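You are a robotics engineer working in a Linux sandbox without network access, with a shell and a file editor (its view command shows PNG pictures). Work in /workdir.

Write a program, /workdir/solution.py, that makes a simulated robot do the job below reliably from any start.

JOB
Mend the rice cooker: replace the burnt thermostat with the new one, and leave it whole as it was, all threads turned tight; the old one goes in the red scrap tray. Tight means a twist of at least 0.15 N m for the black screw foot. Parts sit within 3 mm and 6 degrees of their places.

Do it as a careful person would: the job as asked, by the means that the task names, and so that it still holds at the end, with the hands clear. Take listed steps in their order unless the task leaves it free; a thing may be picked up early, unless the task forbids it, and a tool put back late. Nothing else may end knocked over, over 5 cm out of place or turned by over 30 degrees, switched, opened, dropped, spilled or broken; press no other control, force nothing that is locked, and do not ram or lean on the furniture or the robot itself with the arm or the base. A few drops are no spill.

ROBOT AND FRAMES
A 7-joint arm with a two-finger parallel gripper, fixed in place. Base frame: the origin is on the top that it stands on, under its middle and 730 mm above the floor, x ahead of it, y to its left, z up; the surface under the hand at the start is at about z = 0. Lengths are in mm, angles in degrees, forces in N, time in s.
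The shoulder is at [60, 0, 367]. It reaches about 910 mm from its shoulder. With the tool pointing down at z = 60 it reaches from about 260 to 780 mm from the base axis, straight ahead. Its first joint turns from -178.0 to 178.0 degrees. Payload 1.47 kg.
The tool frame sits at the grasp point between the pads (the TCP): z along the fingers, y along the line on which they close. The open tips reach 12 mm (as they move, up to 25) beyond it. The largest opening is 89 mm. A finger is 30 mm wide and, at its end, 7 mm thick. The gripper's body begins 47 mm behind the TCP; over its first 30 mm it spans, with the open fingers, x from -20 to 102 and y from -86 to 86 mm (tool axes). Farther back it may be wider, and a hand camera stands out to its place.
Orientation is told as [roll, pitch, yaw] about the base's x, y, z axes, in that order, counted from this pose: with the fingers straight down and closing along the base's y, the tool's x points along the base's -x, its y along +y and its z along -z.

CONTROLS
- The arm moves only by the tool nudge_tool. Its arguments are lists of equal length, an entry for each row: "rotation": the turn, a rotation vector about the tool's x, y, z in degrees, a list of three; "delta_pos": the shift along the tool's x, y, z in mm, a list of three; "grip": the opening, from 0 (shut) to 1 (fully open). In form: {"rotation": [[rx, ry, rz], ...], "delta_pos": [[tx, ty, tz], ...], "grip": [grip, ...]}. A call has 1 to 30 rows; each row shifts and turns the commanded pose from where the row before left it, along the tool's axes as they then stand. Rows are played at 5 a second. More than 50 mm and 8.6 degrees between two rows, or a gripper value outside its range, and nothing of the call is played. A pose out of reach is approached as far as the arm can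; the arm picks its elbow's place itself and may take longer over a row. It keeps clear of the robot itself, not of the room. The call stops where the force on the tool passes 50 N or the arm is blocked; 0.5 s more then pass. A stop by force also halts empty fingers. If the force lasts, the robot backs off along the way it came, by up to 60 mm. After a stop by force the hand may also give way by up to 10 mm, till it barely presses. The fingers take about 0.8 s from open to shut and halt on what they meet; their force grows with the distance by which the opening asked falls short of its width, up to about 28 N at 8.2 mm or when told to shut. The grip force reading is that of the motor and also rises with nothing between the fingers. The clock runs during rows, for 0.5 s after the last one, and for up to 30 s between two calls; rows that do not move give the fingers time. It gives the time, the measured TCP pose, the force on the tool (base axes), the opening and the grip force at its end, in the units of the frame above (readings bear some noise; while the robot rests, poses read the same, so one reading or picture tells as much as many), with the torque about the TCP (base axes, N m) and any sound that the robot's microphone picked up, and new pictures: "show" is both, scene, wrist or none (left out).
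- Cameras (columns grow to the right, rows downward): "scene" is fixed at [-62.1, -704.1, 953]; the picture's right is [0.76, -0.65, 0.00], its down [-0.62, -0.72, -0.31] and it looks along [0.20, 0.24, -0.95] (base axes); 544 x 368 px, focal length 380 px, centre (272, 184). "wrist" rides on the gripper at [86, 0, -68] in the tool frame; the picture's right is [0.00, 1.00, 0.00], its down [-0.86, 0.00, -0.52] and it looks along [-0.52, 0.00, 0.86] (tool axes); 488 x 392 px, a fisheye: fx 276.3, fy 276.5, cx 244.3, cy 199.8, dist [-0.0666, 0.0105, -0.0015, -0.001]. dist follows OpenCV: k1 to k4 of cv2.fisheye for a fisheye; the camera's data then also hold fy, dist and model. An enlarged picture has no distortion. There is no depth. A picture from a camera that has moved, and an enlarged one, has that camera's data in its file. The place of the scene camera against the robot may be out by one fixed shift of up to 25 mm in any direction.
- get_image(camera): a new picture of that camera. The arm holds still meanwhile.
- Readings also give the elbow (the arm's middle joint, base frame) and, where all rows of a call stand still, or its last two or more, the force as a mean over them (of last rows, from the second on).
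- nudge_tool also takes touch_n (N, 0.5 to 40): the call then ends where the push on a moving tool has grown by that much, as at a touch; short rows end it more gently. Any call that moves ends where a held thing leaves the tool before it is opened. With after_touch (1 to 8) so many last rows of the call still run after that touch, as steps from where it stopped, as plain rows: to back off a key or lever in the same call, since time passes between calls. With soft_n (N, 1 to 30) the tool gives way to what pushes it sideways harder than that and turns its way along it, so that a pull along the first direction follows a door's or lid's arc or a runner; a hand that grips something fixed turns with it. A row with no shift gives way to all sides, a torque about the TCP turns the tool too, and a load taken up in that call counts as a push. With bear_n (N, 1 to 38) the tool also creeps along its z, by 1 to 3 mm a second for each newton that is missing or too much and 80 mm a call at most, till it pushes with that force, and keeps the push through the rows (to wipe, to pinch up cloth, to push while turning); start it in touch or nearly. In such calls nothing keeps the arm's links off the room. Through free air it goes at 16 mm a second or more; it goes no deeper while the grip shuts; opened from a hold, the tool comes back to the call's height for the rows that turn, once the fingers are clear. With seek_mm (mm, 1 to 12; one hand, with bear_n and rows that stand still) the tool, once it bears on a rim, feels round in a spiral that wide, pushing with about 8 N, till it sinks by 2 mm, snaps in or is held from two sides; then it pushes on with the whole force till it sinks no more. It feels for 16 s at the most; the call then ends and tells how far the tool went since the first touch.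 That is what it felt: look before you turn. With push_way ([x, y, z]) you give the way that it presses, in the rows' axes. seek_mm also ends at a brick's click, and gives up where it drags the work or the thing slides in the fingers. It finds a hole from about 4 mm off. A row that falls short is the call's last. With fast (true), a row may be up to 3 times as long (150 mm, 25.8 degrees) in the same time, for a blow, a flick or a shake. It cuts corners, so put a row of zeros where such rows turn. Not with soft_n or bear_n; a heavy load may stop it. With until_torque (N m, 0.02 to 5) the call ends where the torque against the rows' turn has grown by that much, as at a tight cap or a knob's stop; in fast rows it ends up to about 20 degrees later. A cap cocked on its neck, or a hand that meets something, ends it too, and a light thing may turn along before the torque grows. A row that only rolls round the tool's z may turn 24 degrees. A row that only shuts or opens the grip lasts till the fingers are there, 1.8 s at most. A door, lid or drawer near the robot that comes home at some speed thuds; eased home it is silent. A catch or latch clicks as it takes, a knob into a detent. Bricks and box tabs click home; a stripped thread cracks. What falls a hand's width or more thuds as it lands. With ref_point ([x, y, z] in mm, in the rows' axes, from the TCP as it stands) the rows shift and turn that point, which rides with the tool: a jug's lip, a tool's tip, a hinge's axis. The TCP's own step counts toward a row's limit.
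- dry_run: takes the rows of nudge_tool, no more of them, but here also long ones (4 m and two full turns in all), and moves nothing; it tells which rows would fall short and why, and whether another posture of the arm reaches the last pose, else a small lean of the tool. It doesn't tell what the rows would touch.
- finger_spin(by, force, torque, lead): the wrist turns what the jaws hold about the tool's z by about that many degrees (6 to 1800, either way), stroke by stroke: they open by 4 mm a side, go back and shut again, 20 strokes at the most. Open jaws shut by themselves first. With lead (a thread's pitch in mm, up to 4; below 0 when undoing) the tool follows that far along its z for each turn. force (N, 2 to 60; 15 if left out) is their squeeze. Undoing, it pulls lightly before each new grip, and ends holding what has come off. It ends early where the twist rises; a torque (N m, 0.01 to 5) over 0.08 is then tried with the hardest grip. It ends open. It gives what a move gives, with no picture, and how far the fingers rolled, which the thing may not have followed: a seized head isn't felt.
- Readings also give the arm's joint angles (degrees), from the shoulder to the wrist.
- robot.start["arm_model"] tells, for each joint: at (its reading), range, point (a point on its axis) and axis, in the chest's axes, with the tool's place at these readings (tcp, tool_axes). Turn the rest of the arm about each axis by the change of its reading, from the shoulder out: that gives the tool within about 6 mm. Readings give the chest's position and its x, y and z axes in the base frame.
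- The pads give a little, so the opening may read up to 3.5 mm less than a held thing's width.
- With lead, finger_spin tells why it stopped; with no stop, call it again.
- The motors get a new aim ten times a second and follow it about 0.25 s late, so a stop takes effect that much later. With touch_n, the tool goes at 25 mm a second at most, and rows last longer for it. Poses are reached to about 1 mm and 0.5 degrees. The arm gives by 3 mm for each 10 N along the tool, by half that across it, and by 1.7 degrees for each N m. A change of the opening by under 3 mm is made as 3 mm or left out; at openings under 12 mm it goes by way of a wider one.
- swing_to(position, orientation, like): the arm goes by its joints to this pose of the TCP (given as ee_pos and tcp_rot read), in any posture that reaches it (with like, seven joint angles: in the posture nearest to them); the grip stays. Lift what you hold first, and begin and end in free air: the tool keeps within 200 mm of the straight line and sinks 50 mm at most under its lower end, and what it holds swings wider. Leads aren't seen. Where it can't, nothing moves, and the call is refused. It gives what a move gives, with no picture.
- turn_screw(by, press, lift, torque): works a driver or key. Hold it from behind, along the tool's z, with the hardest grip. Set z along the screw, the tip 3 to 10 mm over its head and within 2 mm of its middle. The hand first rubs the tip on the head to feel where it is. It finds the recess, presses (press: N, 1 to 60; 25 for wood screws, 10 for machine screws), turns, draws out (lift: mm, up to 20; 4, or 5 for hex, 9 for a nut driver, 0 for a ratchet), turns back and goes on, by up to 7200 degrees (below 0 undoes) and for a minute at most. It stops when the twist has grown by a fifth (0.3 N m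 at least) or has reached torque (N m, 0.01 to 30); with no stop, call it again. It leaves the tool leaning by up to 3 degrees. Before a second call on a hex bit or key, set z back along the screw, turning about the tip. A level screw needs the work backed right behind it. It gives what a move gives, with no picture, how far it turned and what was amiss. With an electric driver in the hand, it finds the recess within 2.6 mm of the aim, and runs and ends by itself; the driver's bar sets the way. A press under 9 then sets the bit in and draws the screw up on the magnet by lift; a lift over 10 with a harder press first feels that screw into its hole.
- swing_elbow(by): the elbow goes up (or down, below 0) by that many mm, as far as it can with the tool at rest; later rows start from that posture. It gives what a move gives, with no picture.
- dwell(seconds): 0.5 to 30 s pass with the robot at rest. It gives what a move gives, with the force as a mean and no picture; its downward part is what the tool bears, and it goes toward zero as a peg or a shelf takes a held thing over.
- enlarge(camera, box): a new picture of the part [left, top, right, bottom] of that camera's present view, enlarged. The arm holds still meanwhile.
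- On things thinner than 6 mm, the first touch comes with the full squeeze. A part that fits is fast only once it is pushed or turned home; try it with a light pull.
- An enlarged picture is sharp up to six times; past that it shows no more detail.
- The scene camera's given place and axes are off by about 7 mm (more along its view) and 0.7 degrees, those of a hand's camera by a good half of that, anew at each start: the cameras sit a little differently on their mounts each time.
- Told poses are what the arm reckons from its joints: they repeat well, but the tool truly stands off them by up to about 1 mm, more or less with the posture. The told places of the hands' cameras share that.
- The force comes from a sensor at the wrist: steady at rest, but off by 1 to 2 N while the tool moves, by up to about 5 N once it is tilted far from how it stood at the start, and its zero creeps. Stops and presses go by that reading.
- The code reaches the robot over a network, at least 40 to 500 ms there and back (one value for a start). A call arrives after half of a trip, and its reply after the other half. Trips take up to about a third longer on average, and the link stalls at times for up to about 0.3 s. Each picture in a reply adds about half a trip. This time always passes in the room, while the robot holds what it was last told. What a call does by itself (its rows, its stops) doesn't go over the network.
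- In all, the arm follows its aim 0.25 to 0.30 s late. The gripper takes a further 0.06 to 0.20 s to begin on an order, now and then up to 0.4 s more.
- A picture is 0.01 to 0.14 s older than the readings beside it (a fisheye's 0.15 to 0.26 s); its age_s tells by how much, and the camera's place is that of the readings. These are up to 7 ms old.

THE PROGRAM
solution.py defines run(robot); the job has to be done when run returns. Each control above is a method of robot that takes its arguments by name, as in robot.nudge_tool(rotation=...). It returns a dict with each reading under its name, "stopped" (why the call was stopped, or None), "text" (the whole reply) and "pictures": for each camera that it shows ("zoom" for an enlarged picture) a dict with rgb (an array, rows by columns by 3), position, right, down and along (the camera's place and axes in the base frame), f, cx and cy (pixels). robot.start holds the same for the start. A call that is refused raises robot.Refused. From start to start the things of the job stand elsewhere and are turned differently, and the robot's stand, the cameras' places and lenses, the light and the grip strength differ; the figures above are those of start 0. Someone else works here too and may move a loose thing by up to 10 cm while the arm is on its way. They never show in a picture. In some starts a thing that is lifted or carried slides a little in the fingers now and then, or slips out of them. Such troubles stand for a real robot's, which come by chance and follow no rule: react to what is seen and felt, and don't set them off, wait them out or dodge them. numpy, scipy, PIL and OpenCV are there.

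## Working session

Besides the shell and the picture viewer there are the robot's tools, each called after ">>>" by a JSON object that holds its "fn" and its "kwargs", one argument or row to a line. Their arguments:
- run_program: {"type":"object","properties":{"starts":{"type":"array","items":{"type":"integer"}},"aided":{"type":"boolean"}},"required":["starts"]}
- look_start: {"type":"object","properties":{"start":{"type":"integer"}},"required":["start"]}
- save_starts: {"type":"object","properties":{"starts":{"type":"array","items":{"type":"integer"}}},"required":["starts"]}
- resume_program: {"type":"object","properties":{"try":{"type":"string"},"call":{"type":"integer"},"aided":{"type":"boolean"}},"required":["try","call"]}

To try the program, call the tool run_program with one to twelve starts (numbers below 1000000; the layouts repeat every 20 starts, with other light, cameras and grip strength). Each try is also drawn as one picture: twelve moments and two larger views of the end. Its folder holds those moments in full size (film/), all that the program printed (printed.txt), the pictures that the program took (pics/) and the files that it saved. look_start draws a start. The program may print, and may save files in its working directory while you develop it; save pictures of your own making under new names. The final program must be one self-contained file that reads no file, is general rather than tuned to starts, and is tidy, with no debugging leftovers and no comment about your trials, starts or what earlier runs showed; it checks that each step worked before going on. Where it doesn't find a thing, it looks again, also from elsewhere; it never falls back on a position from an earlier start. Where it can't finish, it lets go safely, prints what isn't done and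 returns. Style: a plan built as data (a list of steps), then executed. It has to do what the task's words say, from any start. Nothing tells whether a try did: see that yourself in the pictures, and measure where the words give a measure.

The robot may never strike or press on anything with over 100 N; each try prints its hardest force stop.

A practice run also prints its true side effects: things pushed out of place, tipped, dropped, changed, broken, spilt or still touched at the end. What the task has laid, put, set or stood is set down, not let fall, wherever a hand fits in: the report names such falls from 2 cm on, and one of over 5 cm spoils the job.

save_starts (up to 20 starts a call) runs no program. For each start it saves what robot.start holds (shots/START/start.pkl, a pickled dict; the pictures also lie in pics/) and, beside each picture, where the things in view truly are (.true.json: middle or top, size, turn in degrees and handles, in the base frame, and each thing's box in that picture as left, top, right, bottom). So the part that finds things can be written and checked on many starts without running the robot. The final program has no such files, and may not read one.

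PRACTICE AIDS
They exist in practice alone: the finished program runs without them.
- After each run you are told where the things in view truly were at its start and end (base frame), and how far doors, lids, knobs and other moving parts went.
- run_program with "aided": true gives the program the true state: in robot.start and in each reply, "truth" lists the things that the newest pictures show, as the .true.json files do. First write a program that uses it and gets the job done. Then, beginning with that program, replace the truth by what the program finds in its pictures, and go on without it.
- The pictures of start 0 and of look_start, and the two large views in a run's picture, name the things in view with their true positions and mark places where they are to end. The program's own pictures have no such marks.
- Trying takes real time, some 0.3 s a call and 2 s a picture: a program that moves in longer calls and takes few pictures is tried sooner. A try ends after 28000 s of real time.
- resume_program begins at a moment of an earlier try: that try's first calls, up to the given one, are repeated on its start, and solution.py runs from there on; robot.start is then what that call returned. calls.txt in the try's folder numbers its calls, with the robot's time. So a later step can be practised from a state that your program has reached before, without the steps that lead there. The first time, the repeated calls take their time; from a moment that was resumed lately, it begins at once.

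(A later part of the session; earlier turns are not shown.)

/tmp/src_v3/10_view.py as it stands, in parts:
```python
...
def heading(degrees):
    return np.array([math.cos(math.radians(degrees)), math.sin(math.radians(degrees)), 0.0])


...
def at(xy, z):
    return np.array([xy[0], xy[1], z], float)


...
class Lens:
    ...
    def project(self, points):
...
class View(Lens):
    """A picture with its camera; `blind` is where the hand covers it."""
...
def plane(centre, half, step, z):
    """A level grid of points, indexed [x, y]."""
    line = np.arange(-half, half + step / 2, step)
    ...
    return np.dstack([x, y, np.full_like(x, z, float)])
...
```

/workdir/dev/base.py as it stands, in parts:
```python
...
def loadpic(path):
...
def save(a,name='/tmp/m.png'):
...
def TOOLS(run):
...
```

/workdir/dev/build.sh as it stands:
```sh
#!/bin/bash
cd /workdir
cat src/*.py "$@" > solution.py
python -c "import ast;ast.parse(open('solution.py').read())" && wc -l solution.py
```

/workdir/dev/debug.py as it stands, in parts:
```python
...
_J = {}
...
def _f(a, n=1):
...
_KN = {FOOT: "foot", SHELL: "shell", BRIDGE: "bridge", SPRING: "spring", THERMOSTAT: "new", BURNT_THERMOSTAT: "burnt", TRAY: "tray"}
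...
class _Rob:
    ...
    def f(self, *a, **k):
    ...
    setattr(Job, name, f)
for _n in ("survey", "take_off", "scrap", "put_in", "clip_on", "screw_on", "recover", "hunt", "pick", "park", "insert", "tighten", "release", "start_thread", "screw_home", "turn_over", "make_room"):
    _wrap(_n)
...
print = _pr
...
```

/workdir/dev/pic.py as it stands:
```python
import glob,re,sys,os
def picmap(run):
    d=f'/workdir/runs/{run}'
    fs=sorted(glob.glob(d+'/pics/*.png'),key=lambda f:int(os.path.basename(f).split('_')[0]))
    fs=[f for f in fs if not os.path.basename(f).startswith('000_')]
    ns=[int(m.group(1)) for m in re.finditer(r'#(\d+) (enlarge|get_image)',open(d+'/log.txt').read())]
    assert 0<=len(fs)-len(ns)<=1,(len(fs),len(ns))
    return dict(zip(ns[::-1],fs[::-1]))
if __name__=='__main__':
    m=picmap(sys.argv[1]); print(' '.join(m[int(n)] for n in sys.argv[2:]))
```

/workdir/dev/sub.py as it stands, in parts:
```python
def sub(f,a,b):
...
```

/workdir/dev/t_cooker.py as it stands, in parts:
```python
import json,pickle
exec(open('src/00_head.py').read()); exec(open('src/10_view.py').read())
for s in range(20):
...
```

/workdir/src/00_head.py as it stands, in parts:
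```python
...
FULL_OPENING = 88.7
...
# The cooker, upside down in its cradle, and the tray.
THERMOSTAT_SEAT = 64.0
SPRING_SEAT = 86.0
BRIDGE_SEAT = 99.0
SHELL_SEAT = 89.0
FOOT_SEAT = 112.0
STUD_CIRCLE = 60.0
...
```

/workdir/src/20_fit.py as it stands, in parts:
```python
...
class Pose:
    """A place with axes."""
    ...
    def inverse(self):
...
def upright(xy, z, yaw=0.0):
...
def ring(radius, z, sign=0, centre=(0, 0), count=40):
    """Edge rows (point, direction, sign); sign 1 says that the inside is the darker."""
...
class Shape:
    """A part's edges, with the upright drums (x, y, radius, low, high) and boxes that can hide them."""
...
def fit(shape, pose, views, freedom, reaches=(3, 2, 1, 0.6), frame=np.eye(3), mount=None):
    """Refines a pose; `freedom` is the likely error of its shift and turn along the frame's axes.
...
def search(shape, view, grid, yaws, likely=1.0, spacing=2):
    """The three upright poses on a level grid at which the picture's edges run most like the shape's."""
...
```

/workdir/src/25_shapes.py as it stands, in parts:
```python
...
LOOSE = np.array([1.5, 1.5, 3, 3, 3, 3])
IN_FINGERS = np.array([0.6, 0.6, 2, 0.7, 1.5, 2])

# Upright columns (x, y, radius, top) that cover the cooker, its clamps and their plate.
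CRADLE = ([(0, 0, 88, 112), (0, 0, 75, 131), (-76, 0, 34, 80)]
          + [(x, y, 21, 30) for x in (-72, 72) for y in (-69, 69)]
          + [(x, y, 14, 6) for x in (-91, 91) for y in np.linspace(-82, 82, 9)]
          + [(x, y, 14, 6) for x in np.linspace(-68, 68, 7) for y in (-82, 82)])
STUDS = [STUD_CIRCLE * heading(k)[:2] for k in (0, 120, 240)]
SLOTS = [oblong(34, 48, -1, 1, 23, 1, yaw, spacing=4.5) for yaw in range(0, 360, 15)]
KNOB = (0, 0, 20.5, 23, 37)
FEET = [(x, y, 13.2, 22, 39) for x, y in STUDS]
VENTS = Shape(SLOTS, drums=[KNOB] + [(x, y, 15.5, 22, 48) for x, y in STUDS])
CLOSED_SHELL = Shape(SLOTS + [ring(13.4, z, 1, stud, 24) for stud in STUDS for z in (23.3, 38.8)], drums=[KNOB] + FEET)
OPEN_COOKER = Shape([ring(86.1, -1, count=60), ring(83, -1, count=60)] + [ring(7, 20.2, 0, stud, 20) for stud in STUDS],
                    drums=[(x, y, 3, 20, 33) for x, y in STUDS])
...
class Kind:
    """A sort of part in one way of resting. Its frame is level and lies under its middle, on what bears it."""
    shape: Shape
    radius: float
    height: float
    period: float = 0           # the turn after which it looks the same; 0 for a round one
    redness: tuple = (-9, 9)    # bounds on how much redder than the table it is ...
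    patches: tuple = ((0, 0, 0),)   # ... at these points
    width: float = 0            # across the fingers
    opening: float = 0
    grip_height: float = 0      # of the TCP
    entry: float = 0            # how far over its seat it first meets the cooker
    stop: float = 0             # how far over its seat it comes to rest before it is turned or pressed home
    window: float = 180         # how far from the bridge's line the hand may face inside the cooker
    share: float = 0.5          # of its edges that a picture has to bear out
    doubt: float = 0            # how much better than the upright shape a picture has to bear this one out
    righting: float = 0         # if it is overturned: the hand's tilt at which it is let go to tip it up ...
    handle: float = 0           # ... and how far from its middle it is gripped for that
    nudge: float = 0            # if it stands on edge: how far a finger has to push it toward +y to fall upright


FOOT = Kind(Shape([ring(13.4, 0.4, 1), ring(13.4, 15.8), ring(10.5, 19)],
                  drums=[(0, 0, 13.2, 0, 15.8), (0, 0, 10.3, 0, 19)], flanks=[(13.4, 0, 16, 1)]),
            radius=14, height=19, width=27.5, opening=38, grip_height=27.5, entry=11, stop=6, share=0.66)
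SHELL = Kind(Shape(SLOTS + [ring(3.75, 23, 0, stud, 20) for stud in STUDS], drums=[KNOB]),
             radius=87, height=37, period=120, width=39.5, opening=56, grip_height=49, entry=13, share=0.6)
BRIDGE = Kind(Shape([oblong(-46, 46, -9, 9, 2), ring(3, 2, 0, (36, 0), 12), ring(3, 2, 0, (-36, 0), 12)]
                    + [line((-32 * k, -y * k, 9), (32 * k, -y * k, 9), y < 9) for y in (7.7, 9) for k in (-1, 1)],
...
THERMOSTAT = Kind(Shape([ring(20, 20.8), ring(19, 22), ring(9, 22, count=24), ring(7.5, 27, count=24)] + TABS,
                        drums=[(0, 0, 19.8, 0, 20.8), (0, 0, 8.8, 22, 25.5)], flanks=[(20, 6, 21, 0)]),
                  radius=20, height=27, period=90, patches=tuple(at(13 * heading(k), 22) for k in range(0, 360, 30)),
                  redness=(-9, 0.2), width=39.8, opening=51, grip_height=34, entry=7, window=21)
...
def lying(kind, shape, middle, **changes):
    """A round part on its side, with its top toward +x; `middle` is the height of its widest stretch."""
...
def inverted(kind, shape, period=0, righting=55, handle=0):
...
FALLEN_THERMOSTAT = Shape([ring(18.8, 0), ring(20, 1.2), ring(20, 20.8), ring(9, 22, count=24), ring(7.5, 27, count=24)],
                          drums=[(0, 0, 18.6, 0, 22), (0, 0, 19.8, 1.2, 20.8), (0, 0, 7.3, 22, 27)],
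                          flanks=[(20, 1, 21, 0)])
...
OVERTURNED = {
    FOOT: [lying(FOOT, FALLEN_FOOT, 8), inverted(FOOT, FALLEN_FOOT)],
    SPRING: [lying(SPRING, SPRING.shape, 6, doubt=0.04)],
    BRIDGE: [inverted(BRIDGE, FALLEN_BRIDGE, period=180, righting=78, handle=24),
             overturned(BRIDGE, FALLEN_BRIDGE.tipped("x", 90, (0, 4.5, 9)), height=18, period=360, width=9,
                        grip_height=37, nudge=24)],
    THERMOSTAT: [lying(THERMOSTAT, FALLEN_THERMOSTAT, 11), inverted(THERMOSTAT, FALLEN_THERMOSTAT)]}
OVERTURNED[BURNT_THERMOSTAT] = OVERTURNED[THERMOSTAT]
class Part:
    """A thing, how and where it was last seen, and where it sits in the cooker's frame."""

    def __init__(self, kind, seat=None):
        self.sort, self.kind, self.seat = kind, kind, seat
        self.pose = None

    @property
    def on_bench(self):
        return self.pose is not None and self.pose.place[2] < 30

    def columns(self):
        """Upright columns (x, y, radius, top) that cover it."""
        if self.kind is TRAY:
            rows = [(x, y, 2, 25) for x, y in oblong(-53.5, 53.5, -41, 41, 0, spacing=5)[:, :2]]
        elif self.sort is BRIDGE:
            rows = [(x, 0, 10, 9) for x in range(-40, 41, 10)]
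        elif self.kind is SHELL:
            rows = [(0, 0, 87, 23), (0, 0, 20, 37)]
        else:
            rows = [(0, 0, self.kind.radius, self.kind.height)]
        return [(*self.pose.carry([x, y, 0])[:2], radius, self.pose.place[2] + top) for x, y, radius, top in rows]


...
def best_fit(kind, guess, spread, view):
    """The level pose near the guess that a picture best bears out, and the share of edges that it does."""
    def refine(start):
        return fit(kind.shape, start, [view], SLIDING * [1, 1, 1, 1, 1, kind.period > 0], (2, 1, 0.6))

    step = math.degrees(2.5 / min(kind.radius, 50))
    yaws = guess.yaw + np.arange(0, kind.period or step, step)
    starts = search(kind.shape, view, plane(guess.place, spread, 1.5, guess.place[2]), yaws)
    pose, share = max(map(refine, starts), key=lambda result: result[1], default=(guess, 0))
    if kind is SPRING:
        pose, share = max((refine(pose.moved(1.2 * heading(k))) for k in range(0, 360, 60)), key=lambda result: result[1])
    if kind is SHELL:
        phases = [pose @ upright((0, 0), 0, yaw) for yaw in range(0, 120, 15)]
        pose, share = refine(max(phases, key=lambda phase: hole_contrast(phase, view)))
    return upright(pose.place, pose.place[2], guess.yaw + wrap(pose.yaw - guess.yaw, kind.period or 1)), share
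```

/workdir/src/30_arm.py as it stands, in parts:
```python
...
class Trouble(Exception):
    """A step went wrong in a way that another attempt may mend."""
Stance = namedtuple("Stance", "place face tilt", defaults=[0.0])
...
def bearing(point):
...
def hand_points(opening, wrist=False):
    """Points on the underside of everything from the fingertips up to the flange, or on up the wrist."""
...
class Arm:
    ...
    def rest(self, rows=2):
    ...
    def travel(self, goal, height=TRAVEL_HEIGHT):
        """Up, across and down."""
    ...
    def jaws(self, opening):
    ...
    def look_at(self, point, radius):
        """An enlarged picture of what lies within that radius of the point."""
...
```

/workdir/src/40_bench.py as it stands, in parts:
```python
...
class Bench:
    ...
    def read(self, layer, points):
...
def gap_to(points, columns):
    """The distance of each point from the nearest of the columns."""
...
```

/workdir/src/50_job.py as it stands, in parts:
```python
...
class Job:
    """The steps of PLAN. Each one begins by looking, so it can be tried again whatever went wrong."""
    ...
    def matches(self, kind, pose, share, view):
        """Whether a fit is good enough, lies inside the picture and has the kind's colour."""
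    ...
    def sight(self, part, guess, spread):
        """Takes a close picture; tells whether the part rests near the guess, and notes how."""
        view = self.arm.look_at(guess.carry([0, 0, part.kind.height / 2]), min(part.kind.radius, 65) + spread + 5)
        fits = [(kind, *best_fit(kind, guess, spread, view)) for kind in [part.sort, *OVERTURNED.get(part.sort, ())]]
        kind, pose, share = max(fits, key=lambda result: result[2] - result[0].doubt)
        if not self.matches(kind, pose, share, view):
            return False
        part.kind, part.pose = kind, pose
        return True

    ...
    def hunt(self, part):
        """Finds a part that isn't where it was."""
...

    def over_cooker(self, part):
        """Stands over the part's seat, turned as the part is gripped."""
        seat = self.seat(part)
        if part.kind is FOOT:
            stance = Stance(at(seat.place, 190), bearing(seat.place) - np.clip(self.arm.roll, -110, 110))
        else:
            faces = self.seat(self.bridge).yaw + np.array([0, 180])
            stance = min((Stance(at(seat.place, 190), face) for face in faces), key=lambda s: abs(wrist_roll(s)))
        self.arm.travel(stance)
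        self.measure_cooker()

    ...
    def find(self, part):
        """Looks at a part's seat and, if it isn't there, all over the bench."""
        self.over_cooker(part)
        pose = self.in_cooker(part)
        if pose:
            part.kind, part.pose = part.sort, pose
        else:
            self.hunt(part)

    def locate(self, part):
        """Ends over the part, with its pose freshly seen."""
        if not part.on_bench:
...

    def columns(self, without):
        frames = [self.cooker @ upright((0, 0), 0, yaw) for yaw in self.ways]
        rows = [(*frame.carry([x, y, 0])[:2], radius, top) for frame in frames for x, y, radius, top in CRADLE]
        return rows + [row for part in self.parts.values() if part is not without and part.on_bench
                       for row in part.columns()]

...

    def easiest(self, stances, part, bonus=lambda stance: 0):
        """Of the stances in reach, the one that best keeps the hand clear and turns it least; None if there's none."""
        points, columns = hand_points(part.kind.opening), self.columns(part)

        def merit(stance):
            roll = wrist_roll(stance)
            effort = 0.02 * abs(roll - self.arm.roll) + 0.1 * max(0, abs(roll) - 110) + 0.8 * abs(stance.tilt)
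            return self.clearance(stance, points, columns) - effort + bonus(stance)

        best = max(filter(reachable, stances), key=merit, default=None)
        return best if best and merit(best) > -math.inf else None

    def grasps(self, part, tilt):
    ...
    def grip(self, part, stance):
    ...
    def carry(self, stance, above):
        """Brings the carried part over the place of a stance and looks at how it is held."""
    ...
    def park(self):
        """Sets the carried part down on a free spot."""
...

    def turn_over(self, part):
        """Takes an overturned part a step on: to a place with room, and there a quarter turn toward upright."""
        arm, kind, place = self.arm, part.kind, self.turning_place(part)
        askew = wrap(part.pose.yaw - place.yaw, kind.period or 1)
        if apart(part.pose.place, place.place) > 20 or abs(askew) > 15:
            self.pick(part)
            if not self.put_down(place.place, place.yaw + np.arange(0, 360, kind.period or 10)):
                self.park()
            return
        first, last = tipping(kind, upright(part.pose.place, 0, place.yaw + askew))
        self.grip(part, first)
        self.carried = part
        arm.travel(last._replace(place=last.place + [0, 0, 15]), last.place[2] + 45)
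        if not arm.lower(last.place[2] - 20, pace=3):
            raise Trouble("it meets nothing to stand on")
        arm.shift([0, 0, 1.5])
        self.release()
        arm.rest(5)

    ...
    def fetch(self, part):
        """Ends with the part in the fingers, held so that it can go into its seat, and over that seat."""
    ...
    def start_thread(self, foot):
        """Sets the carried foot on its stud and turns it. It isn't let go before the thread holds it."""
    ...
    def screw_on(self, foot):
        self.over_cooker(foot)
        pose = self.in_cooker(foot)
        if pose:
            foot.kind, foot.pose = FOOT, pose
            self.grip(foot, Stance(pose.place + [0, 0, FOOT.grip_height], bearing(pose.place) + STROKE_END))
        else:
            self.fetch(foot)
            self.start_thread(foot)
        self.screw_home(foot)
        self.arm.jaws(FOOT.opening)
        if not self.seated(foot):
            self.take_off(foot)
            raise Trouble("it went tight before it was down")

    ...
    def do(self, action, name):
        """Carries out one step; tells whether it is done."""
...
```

```bash
cd /workdir && cat > /tmp/a.py <<'E'
exec(open('/workdir/dev/base.py').read())
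run='024_start126'; pm=picmap(run); F=pickle.load(open(f'/workdir/runs/{run}/fits.pkl','rb')); T=TOOLS(run); S=pickle.load(open(f'/workdir/runs/{run}/states.pkl','rb'))
mount=F[0]['mount']; print(S[-1]['ways'])
C=Pose(*[f for f in F if f['n']==305][0]['cooker'])@upright((0,0),0,S[-1]['ways'][0])
vs=[View(loadpic(pm[n]),mount) for n in (304,308)]
for name,uvs in dict(t1=[(365,199),(782-488,109)],t2=[(357,257),(767-488,159)],post=[(246,176),(749-488,104)],nub=[(292,203),(758-488,121)],w1=[(404,204),(788-488,112)]).items():
    x=least_squares(lambda x:np.concatenate([v.project(x)-uv for v,uv in zip(vs,uvs)]),C.place); print(name,C.inverse().carry(x.x)+[0,0,89],x.fun.round(1))
im=cv2.resize(vs[0].rgb[20:380,60:450],None,fx=2.4,fy=2.4,interpolation=cv2.INTER_CUBIC); save(im)
E
python /tmp/a.py
```

```text
(0,)
t1 [-26.23 -57.77 182.38] [-3.5 -0.6 11.3  7.7]
t2 [-61.41  18.4   76.31] [-0.1 -0.   0.2  0.1]
post [ -0.18 -37.22 104.55] [-0. -0.  0.  0.]
nub [-20.41 -24.   101.77] [-0.3 -0.2  0.6  0.8]
w1 [-29.03 -62.5  197.25] [-3.6 -0.  15.1  6.2]
```

View /tmp/m.png

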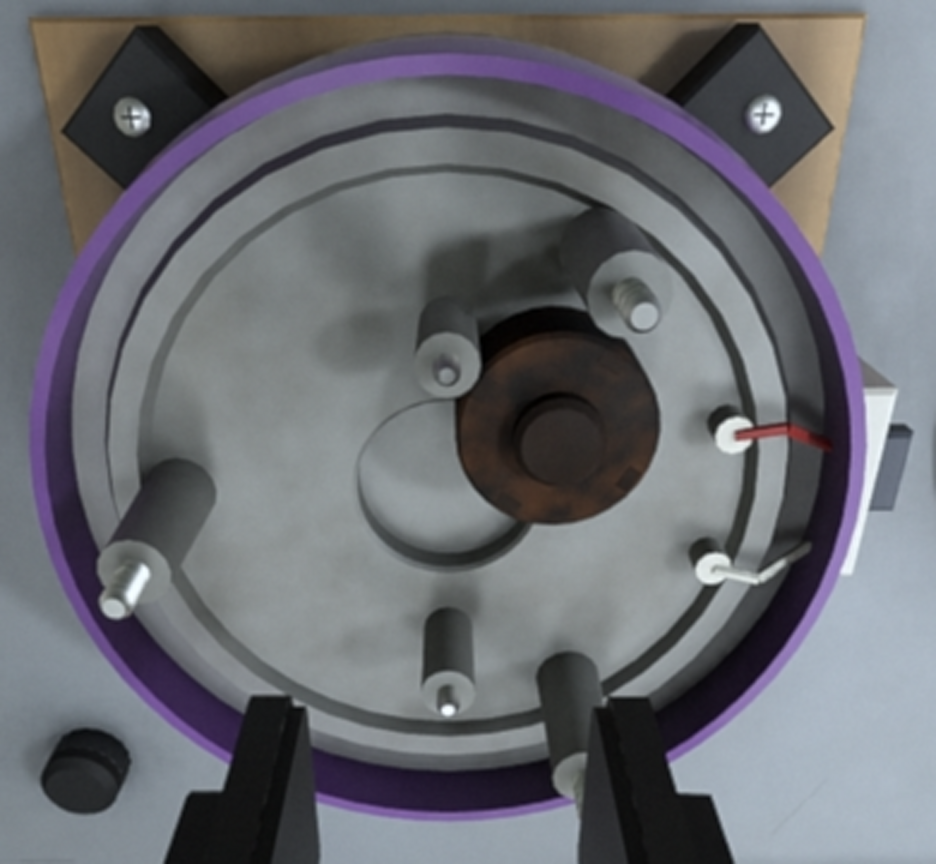

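```bash
cd /workdir && cp -r src /tmp/src_v4 && sed -n '/^def search/,/^def calibrate/p' src/20_fit.py | tail -22 && cat > /tmp/e.py <<'E'
exec(open('/workdir/dev/sub.py').read())
sub('00_head.py','''THERMOSTAT_SEAT = 64.0
''','''THERMOSTAT_SEAT = 64.0
HEATER_PLATE = 72.0
''')
sub('25_shapes.py','''IN_FINGERS = np.array([0.6, 0.6, 2, 0.7, 1.5, 2])

# Upright columns (x, y, radius, top) that cover the cooker, its clamps and their plate.
''','''SLANTING = np.array([3, 3, 6, 12, 12, 5])
IN_FINGERS = np.array([0.6, 0.6, 2, 0.7, 1.5, 2])

STUDS = [STUD_CIRCLE * heading(k)[:2] for k in (0, 120, 240)]

# Upright columns (x, y, radius, top) that cover the cooker in its cradle, and what rises from its shell and its plate.
''')
sub('25_shapes.py','''for y in (-82, 82)])
STUDS = [STUD_CIRCLE * heading(k)[:2] for k in (0, 120, 240)]
''','''for y in (-82, 82)])
ON_SHELL = [(0, 0, 21, 126)] + [(x, y, 14, 131) for x, y in STUDS]
ON_PLATE = ([(x, y, radius, top) for x, y in STUDS for radius, top in ((8, 109), (6, 122))]
            + [(0, y, 6.5, 107) for y in (-36, 36)]
            + [(x, y, 6, 83) for x in (-60, -72) for y in (-18, 18)]
            + [(*90 * heading(k)[:2], 7, 89) for k in range(0, 360, 6)])

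''')
sub('25_shapes.py','''OPEN_COOKER = Shape(''','''STUD_TIP = Shape([ring(2.2, 10, count=24)], flanks=[(3, 1, 9, 0)])
OPEN_COOKER = Shape(''')
sub('25_shapes.py','''to fall upright

''','''to fall upright

    @property
    def yaws(self):
        """The turns at which it has to be looked for."""
        step = math.degrees(2.5 / min(self.radius, 50))
        return np.arange(0, self.period or step, step)

''')
sub('25_shapes.py','''    step = math.degrees(2.5 / min(kind.radius, 50))
    yaws = guess.yaw + np.arange(0, kind.period or step, step)
    starts = search(kind.shape, view, plane(guess.place, spread, 1.5, guess.place[2]), yaws)
''','''    starts = search(kind.shape, view, plane(guess.place, spread, 1.5, guess.place[2]), guess.yaw + kind.yaws)
''')
sub('25_shapes.py','''    @property
    def on_bench(self):''','''    @property
    def kinds(self):
        """The ways in which it can rest."""
        return [self.sort, *OVERTURNED.get(self.sort, ())]

    @property
    def on_bench(self):''')
sub('25_shapes.py','''    THERMOSTAT: [lying(THERMOSTAT, FALLEN_THERMOSTAT, 11), inverted(THERMOSTAT, FALLEN_THERMOSTAT)]}''',
'''    THERMOSTAT: [lying(THERMOSTAT, FALLEN_THERMOSTAT, 11, share=0.58), inverted(THERMOSTAT, FALLEN_THERMOSTAT)]}''')
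sub('50_job.py','''for kind in [part.sort, *OVERTURNED.get(part.sort, ())]]''','''for kind in part.kinds]''')
sub('50_job.py','''        """Looks at a part's seat and, if it isn't there, all over the bench."""''','''        """Looks at a part's seat and, if it isn't there, all over the cooker and the bench."""''')
sub('50_job.py','''        else:
            self.hunt(part)

    def locate''','''        elif not self.retrieve(part):
            self.hunt(part)

    def locate''')
sub('50_job.py','''    def over_cooker(self, part):''','''    def measure_stud(self, foot):
        """The shell has play on the studs, so a foot is aimed at the tip of its own stud."""
        seat = self.seat(foot)
        pose, share = fit(STUD_TIP, seat, [self.arm.look_at(seat.place, 20)], [1.5, 1.5, 0, 0, 0, 0], (1.5, 1, 0.6))
        if share > 0.8:
            foot.seat = self.cooker.inverse() @ pose

    def over_cooker(self, part):''')
sub('50_job.py','''        else:
            self.fetch(foot)
            self.start_thread(foot)''','''        else:
            self.measure_stud(foot)
            self.fetch(foot)
            self.start_thread(foot)''')
sub('50_job.py','''    def columns(self, without):
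        frames = [self.cooker @ upright((0, 0), 0, yaw) for yaw in self.ways]
        rows = [(*frame.carry([x, y, 0])[:2], radius, top) for frame in frames for x, y, radius, top in CRADLE]''',
'''    def columns(self, without, fixed=CRADLE):
        frames = [self.cooker @ upright((0, 0), 0, yaw) for yaw in self.ways]
        rows = [(*frame.carry([x, y, 0])[:2], radius, top) for frame in frames for x, y, radius, top in fixed]''')
sub('50_job.py','''bonus=lambda stance: 0):''','''bonus=lambda stance: 0, fixed=CRADLE):''')
sub('50_job.py','''        points, columns = hand_points(part.kind.opening), self.columns(part)
''','''        points, columns = hand_points(part.kind.opening), self.columns(part, fixed)
''')
sub('50_job.py','''    def turn_over(self, part):''','''    def retrieve(self, part):
        """Looks from two sides for a part that has fallen on to the cooker. If it is there, takes it to the bench."""
        arm, centre, views, fits = self.arm, self.cooker.place, [], []
        floors, fixed = ([FOOT_SEAT], ON_SHELL) if part.sort is FOOT else (np.arange(HEATER_PLATE, 105, 8), ON_PLATE)
        arm.jaws(FULL_OPENING)
        for roll in sorted((-50, 50), key=lambda roll: abs(roll - arm.roll)):
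            arm.travel(Stance(at(centre, 220), bearing(centre) - roll))
            views.append(arm.look_at(at(centre, floors[0]), 90))
        for kind, floor in itertools.product(part.kinds, floors):
            grid = plane(centre, 80, 2, floor)
            free = (np.linalg.norm(grid - at(centre, floor), axis=-1) < 80) & (gap_to(grid, self.columns(part, fixed)) > 0)
            fits += [(kind, *fit(kind.shape, start, views, SLANTING))
                     for start in search(kind.shape, views[-1], grid, kind.yaws, free)]
        kind, pose, share = max(fits, key=lambda result: result[2] - result[0].doubt)
        if not self.matches(kind, pose, share, views[-1]):
            return False
        part.kind, part.pose = kind, pose
        stance = self.easiest(self.grasps(part, 0), part, fixed=fixed)
        if stance is None:
            raise Trouble("it has fallen where the hand can't get at it")
        self.grip(part, stance)
        self.carried = part
        self.park()
        return True

    def turn_over(self, part):''')
E
python /tmp/e.py && sed -i 's/"turn_over", "make_room")/"turn_over", "make_room", "retrieve")/' dev/debug.py && cat dev/b_over.py | head -30; cat > /tmp/b.py <<'E'
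def body(job,robot):
    p=job.parts["burnt thermostat"]; p.pose=upright(job.cooker.place,180)
    print(job.do("scrap","burnt thermostat"))
E
python dev/resume.py 024_start126 -1 /tmp/b.py
```

```text
    blur = max(1.0, 0.55 * step * view.pixels_per_mm(grid[allowed].mean(0)))
    down, right = np.gradient(cv2.GaussianBlur(np.sqrt(view.rgb + 4), (0, 0), blur) * blur, axis=(0, 1))
    xx, yy, xy = (right * right).mean(-1), (down * down).mean(-1), (right * down).mean(-1)
    field = np.dstack([xx - yy, 2 * xy]) / (xx + yy + 0.012)[..., None] * (view.blind == 0)[..., None]
    field = np.pad(field[1:-1, 1:-1], ((1, 1), (1, 1), (0, 0))).astype(np.float32)
    scores = np.zeros((len(yaws),) + grid.shape[:2])
    side = max(1, round(70 / step))
    for i, j in itertools.product(range(0, grid.shape[0], side), range(0, grid.shape[1], side)):
        tile = slice(i, i + side), slice(j, j + side)
        places = grid[tile][allowed[tile]]
        for score, yaw in zip(scores, yaws if len(places) else ()):
            pose = Pose(places.mean(0), turn("z", yaw))
            rows = shape.seen_from(pose.inverse().carry(view.place))
            rows = rows[::math.ceil(len(rows) / 110)]
            nx, ny = trace(rows, pose, view)[1].T
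            found = sample(field, view.project(places[:, None] + rows[:, :3] @ pose.axes.T))
            score[tile][allowed[tile]] = (found[..., 0] * (nx * nx - ny * ny) + found[..., 1] * 2 * nx * ny).mean(1)
    found = peaks(scores.max(0) * likely, 3, spacing)
    return [Pose(grid[i, j], turn("z", yaws[scores[:, i, j].argmax()])) for i, j in found]


def calibrate(shape, poses, views):
def tip(job, name, flip=False):
    part = job.parts[name]
    for _ in range(4):
        job.locate(part)
        kind = part.kind
        if not kind.righting:
            part.kind = replace(kind, righting=78, handle=24) if kind is BRIDGE else replace(kind, righting=55, period=0)
            _KN[part.kind] = _KN[kind]
        elif flip:
            part.pose = part.pose @ upright((0, 0), 0, 180)
        job.turn_over(part)
        part.kind = kind
        if job.arm.stance.tilt > 30:
            return
def right(job, name):
    part = job.parts[name]
    for _ in range(8):
        job.locate(part)
        print(name, "seen as", _KN[part.kind])
        if part.kind.nudge:
            job.straddle(part, job.grasp_stance(part))
            job.arm.shift(part.kind.nudge * heading(part.pose.yaw + 90), pace=2, wait=2)
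        elif part.kind.righting:
            job.turn_over(part)
        else:
            return
def attempt(job, f, *a):
    try:
        f(job, *a)
    except Trouble as t:
1792 solution.py
[(0, 22, 'foot 1'), (1, 86, 'foot 2'), (2, 152, 'foot 3'), (3, 224, 'shell'), (4, 244, 'bridge'), (5, 266, 'spring'), (6, 285, 'burnt thermostat')]
```

>>> {"fn": "resume_program", "kwargs": {
  "try": "024_start126",
  "call": 299,
  "aided": true
}}

```text
start 126: the program ran to its end; ended at 599 s after 55 calls; force stops 0; side effects: none; picture: runs/025_start126/film.png
truly, at the start (base frame, mm): new thermostat middle [130.0, -515.0, 14.0], turned -5.0 degrees; cream base shell middle [267.0, -380.0, 107.0], turned -90.0 degrees; black screw foot middle [327.0, -380.0, 121.0], turned -90.0 degrees; black screw foot middle [237.0, -432.0, 121.0], turned -90.0 degrees; black screw foot middle [237.0, -328.0, 121.0], turned -90.0 degrees; scrap tray top [107.0, -722.0, 4.0], turned -5.0 degrees
truly, at the end (base frame, mm): new thermostat middle [130.0, -515.0, 14.0], turned -5.0 degrees; coil spring middle [338.0, -570.0, 6.0], turned -75.0 degrees; cream base shell middle [27.0, -382.0, 19.0], turned -119.0 degrees; metal bridge middle [267.0, -580.0, 5.0], turned -100.0 degrees; black screw foot middle [158.0, -591.0, 10.0], turned -144.0 degrees; black screw foot middle [397.0, -240.0, 10.0], turned 118.0 degrees; black screw foot middle [46.0, -530.0, 10.0], turned -64.0 degrees; burnt thermostat middle [119.0, -721.0, 18.0], turned 159.0 degrees; scrap tray top [107.0, -722.0, 4.0], turned -5.0 degrees; red scrap tray middle [107.0, -722.0, 13.0], turned -5.0 degrees
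True
```

```bash
cd /workdir && cat > dev/drops.py <<'E'


# ======== development only: lets parts go over the cooker, to practise the recovery
ATTEMPTS = 4
_pick1 = Job.pick
_do1 = Job.do
def _do2(self, action, name):
    if "rng" not in _J:
        _J["rng"] = np.random.default_rng(int(self.robot.start["pictures"]["scene"]["rgb"].sum()))
    _J["drop"] = name not in ("bench",) and _J["rng"].random() < {"foot 1": 0.15, "foot 2": 0.15, "foot 3": 0.15, "shell": 0.2}.get(name, 0.4)
    return _do1(self, action, name)
Job.do = _do2
def _pick2(self, part):
    _pick1(self, part)
    if _J.pop("drop", False):
        rng = _J["rng"]
        xy = self.seat(part).place if rng.random() < 0.4 else self.cooker.place + rng.uniform(15, 70) * heading(rng.uniform(0, 360))
        self.arm.travel(Stance(at(xy, 190), bearing(xy) - np.clip(self.arm.roll, -140, 140)))
        print("DROP", _KN[part.kind], _f(self.cooker.inverse().carry(xy)[:2], 0))
        self.arm.opening = part.kind.opening
        self.arm.rest(4)
Job.pick = _pick2
E
dev/build.sh dev/debug.py dev/drops.py
```

```text
1800 solution.py
```

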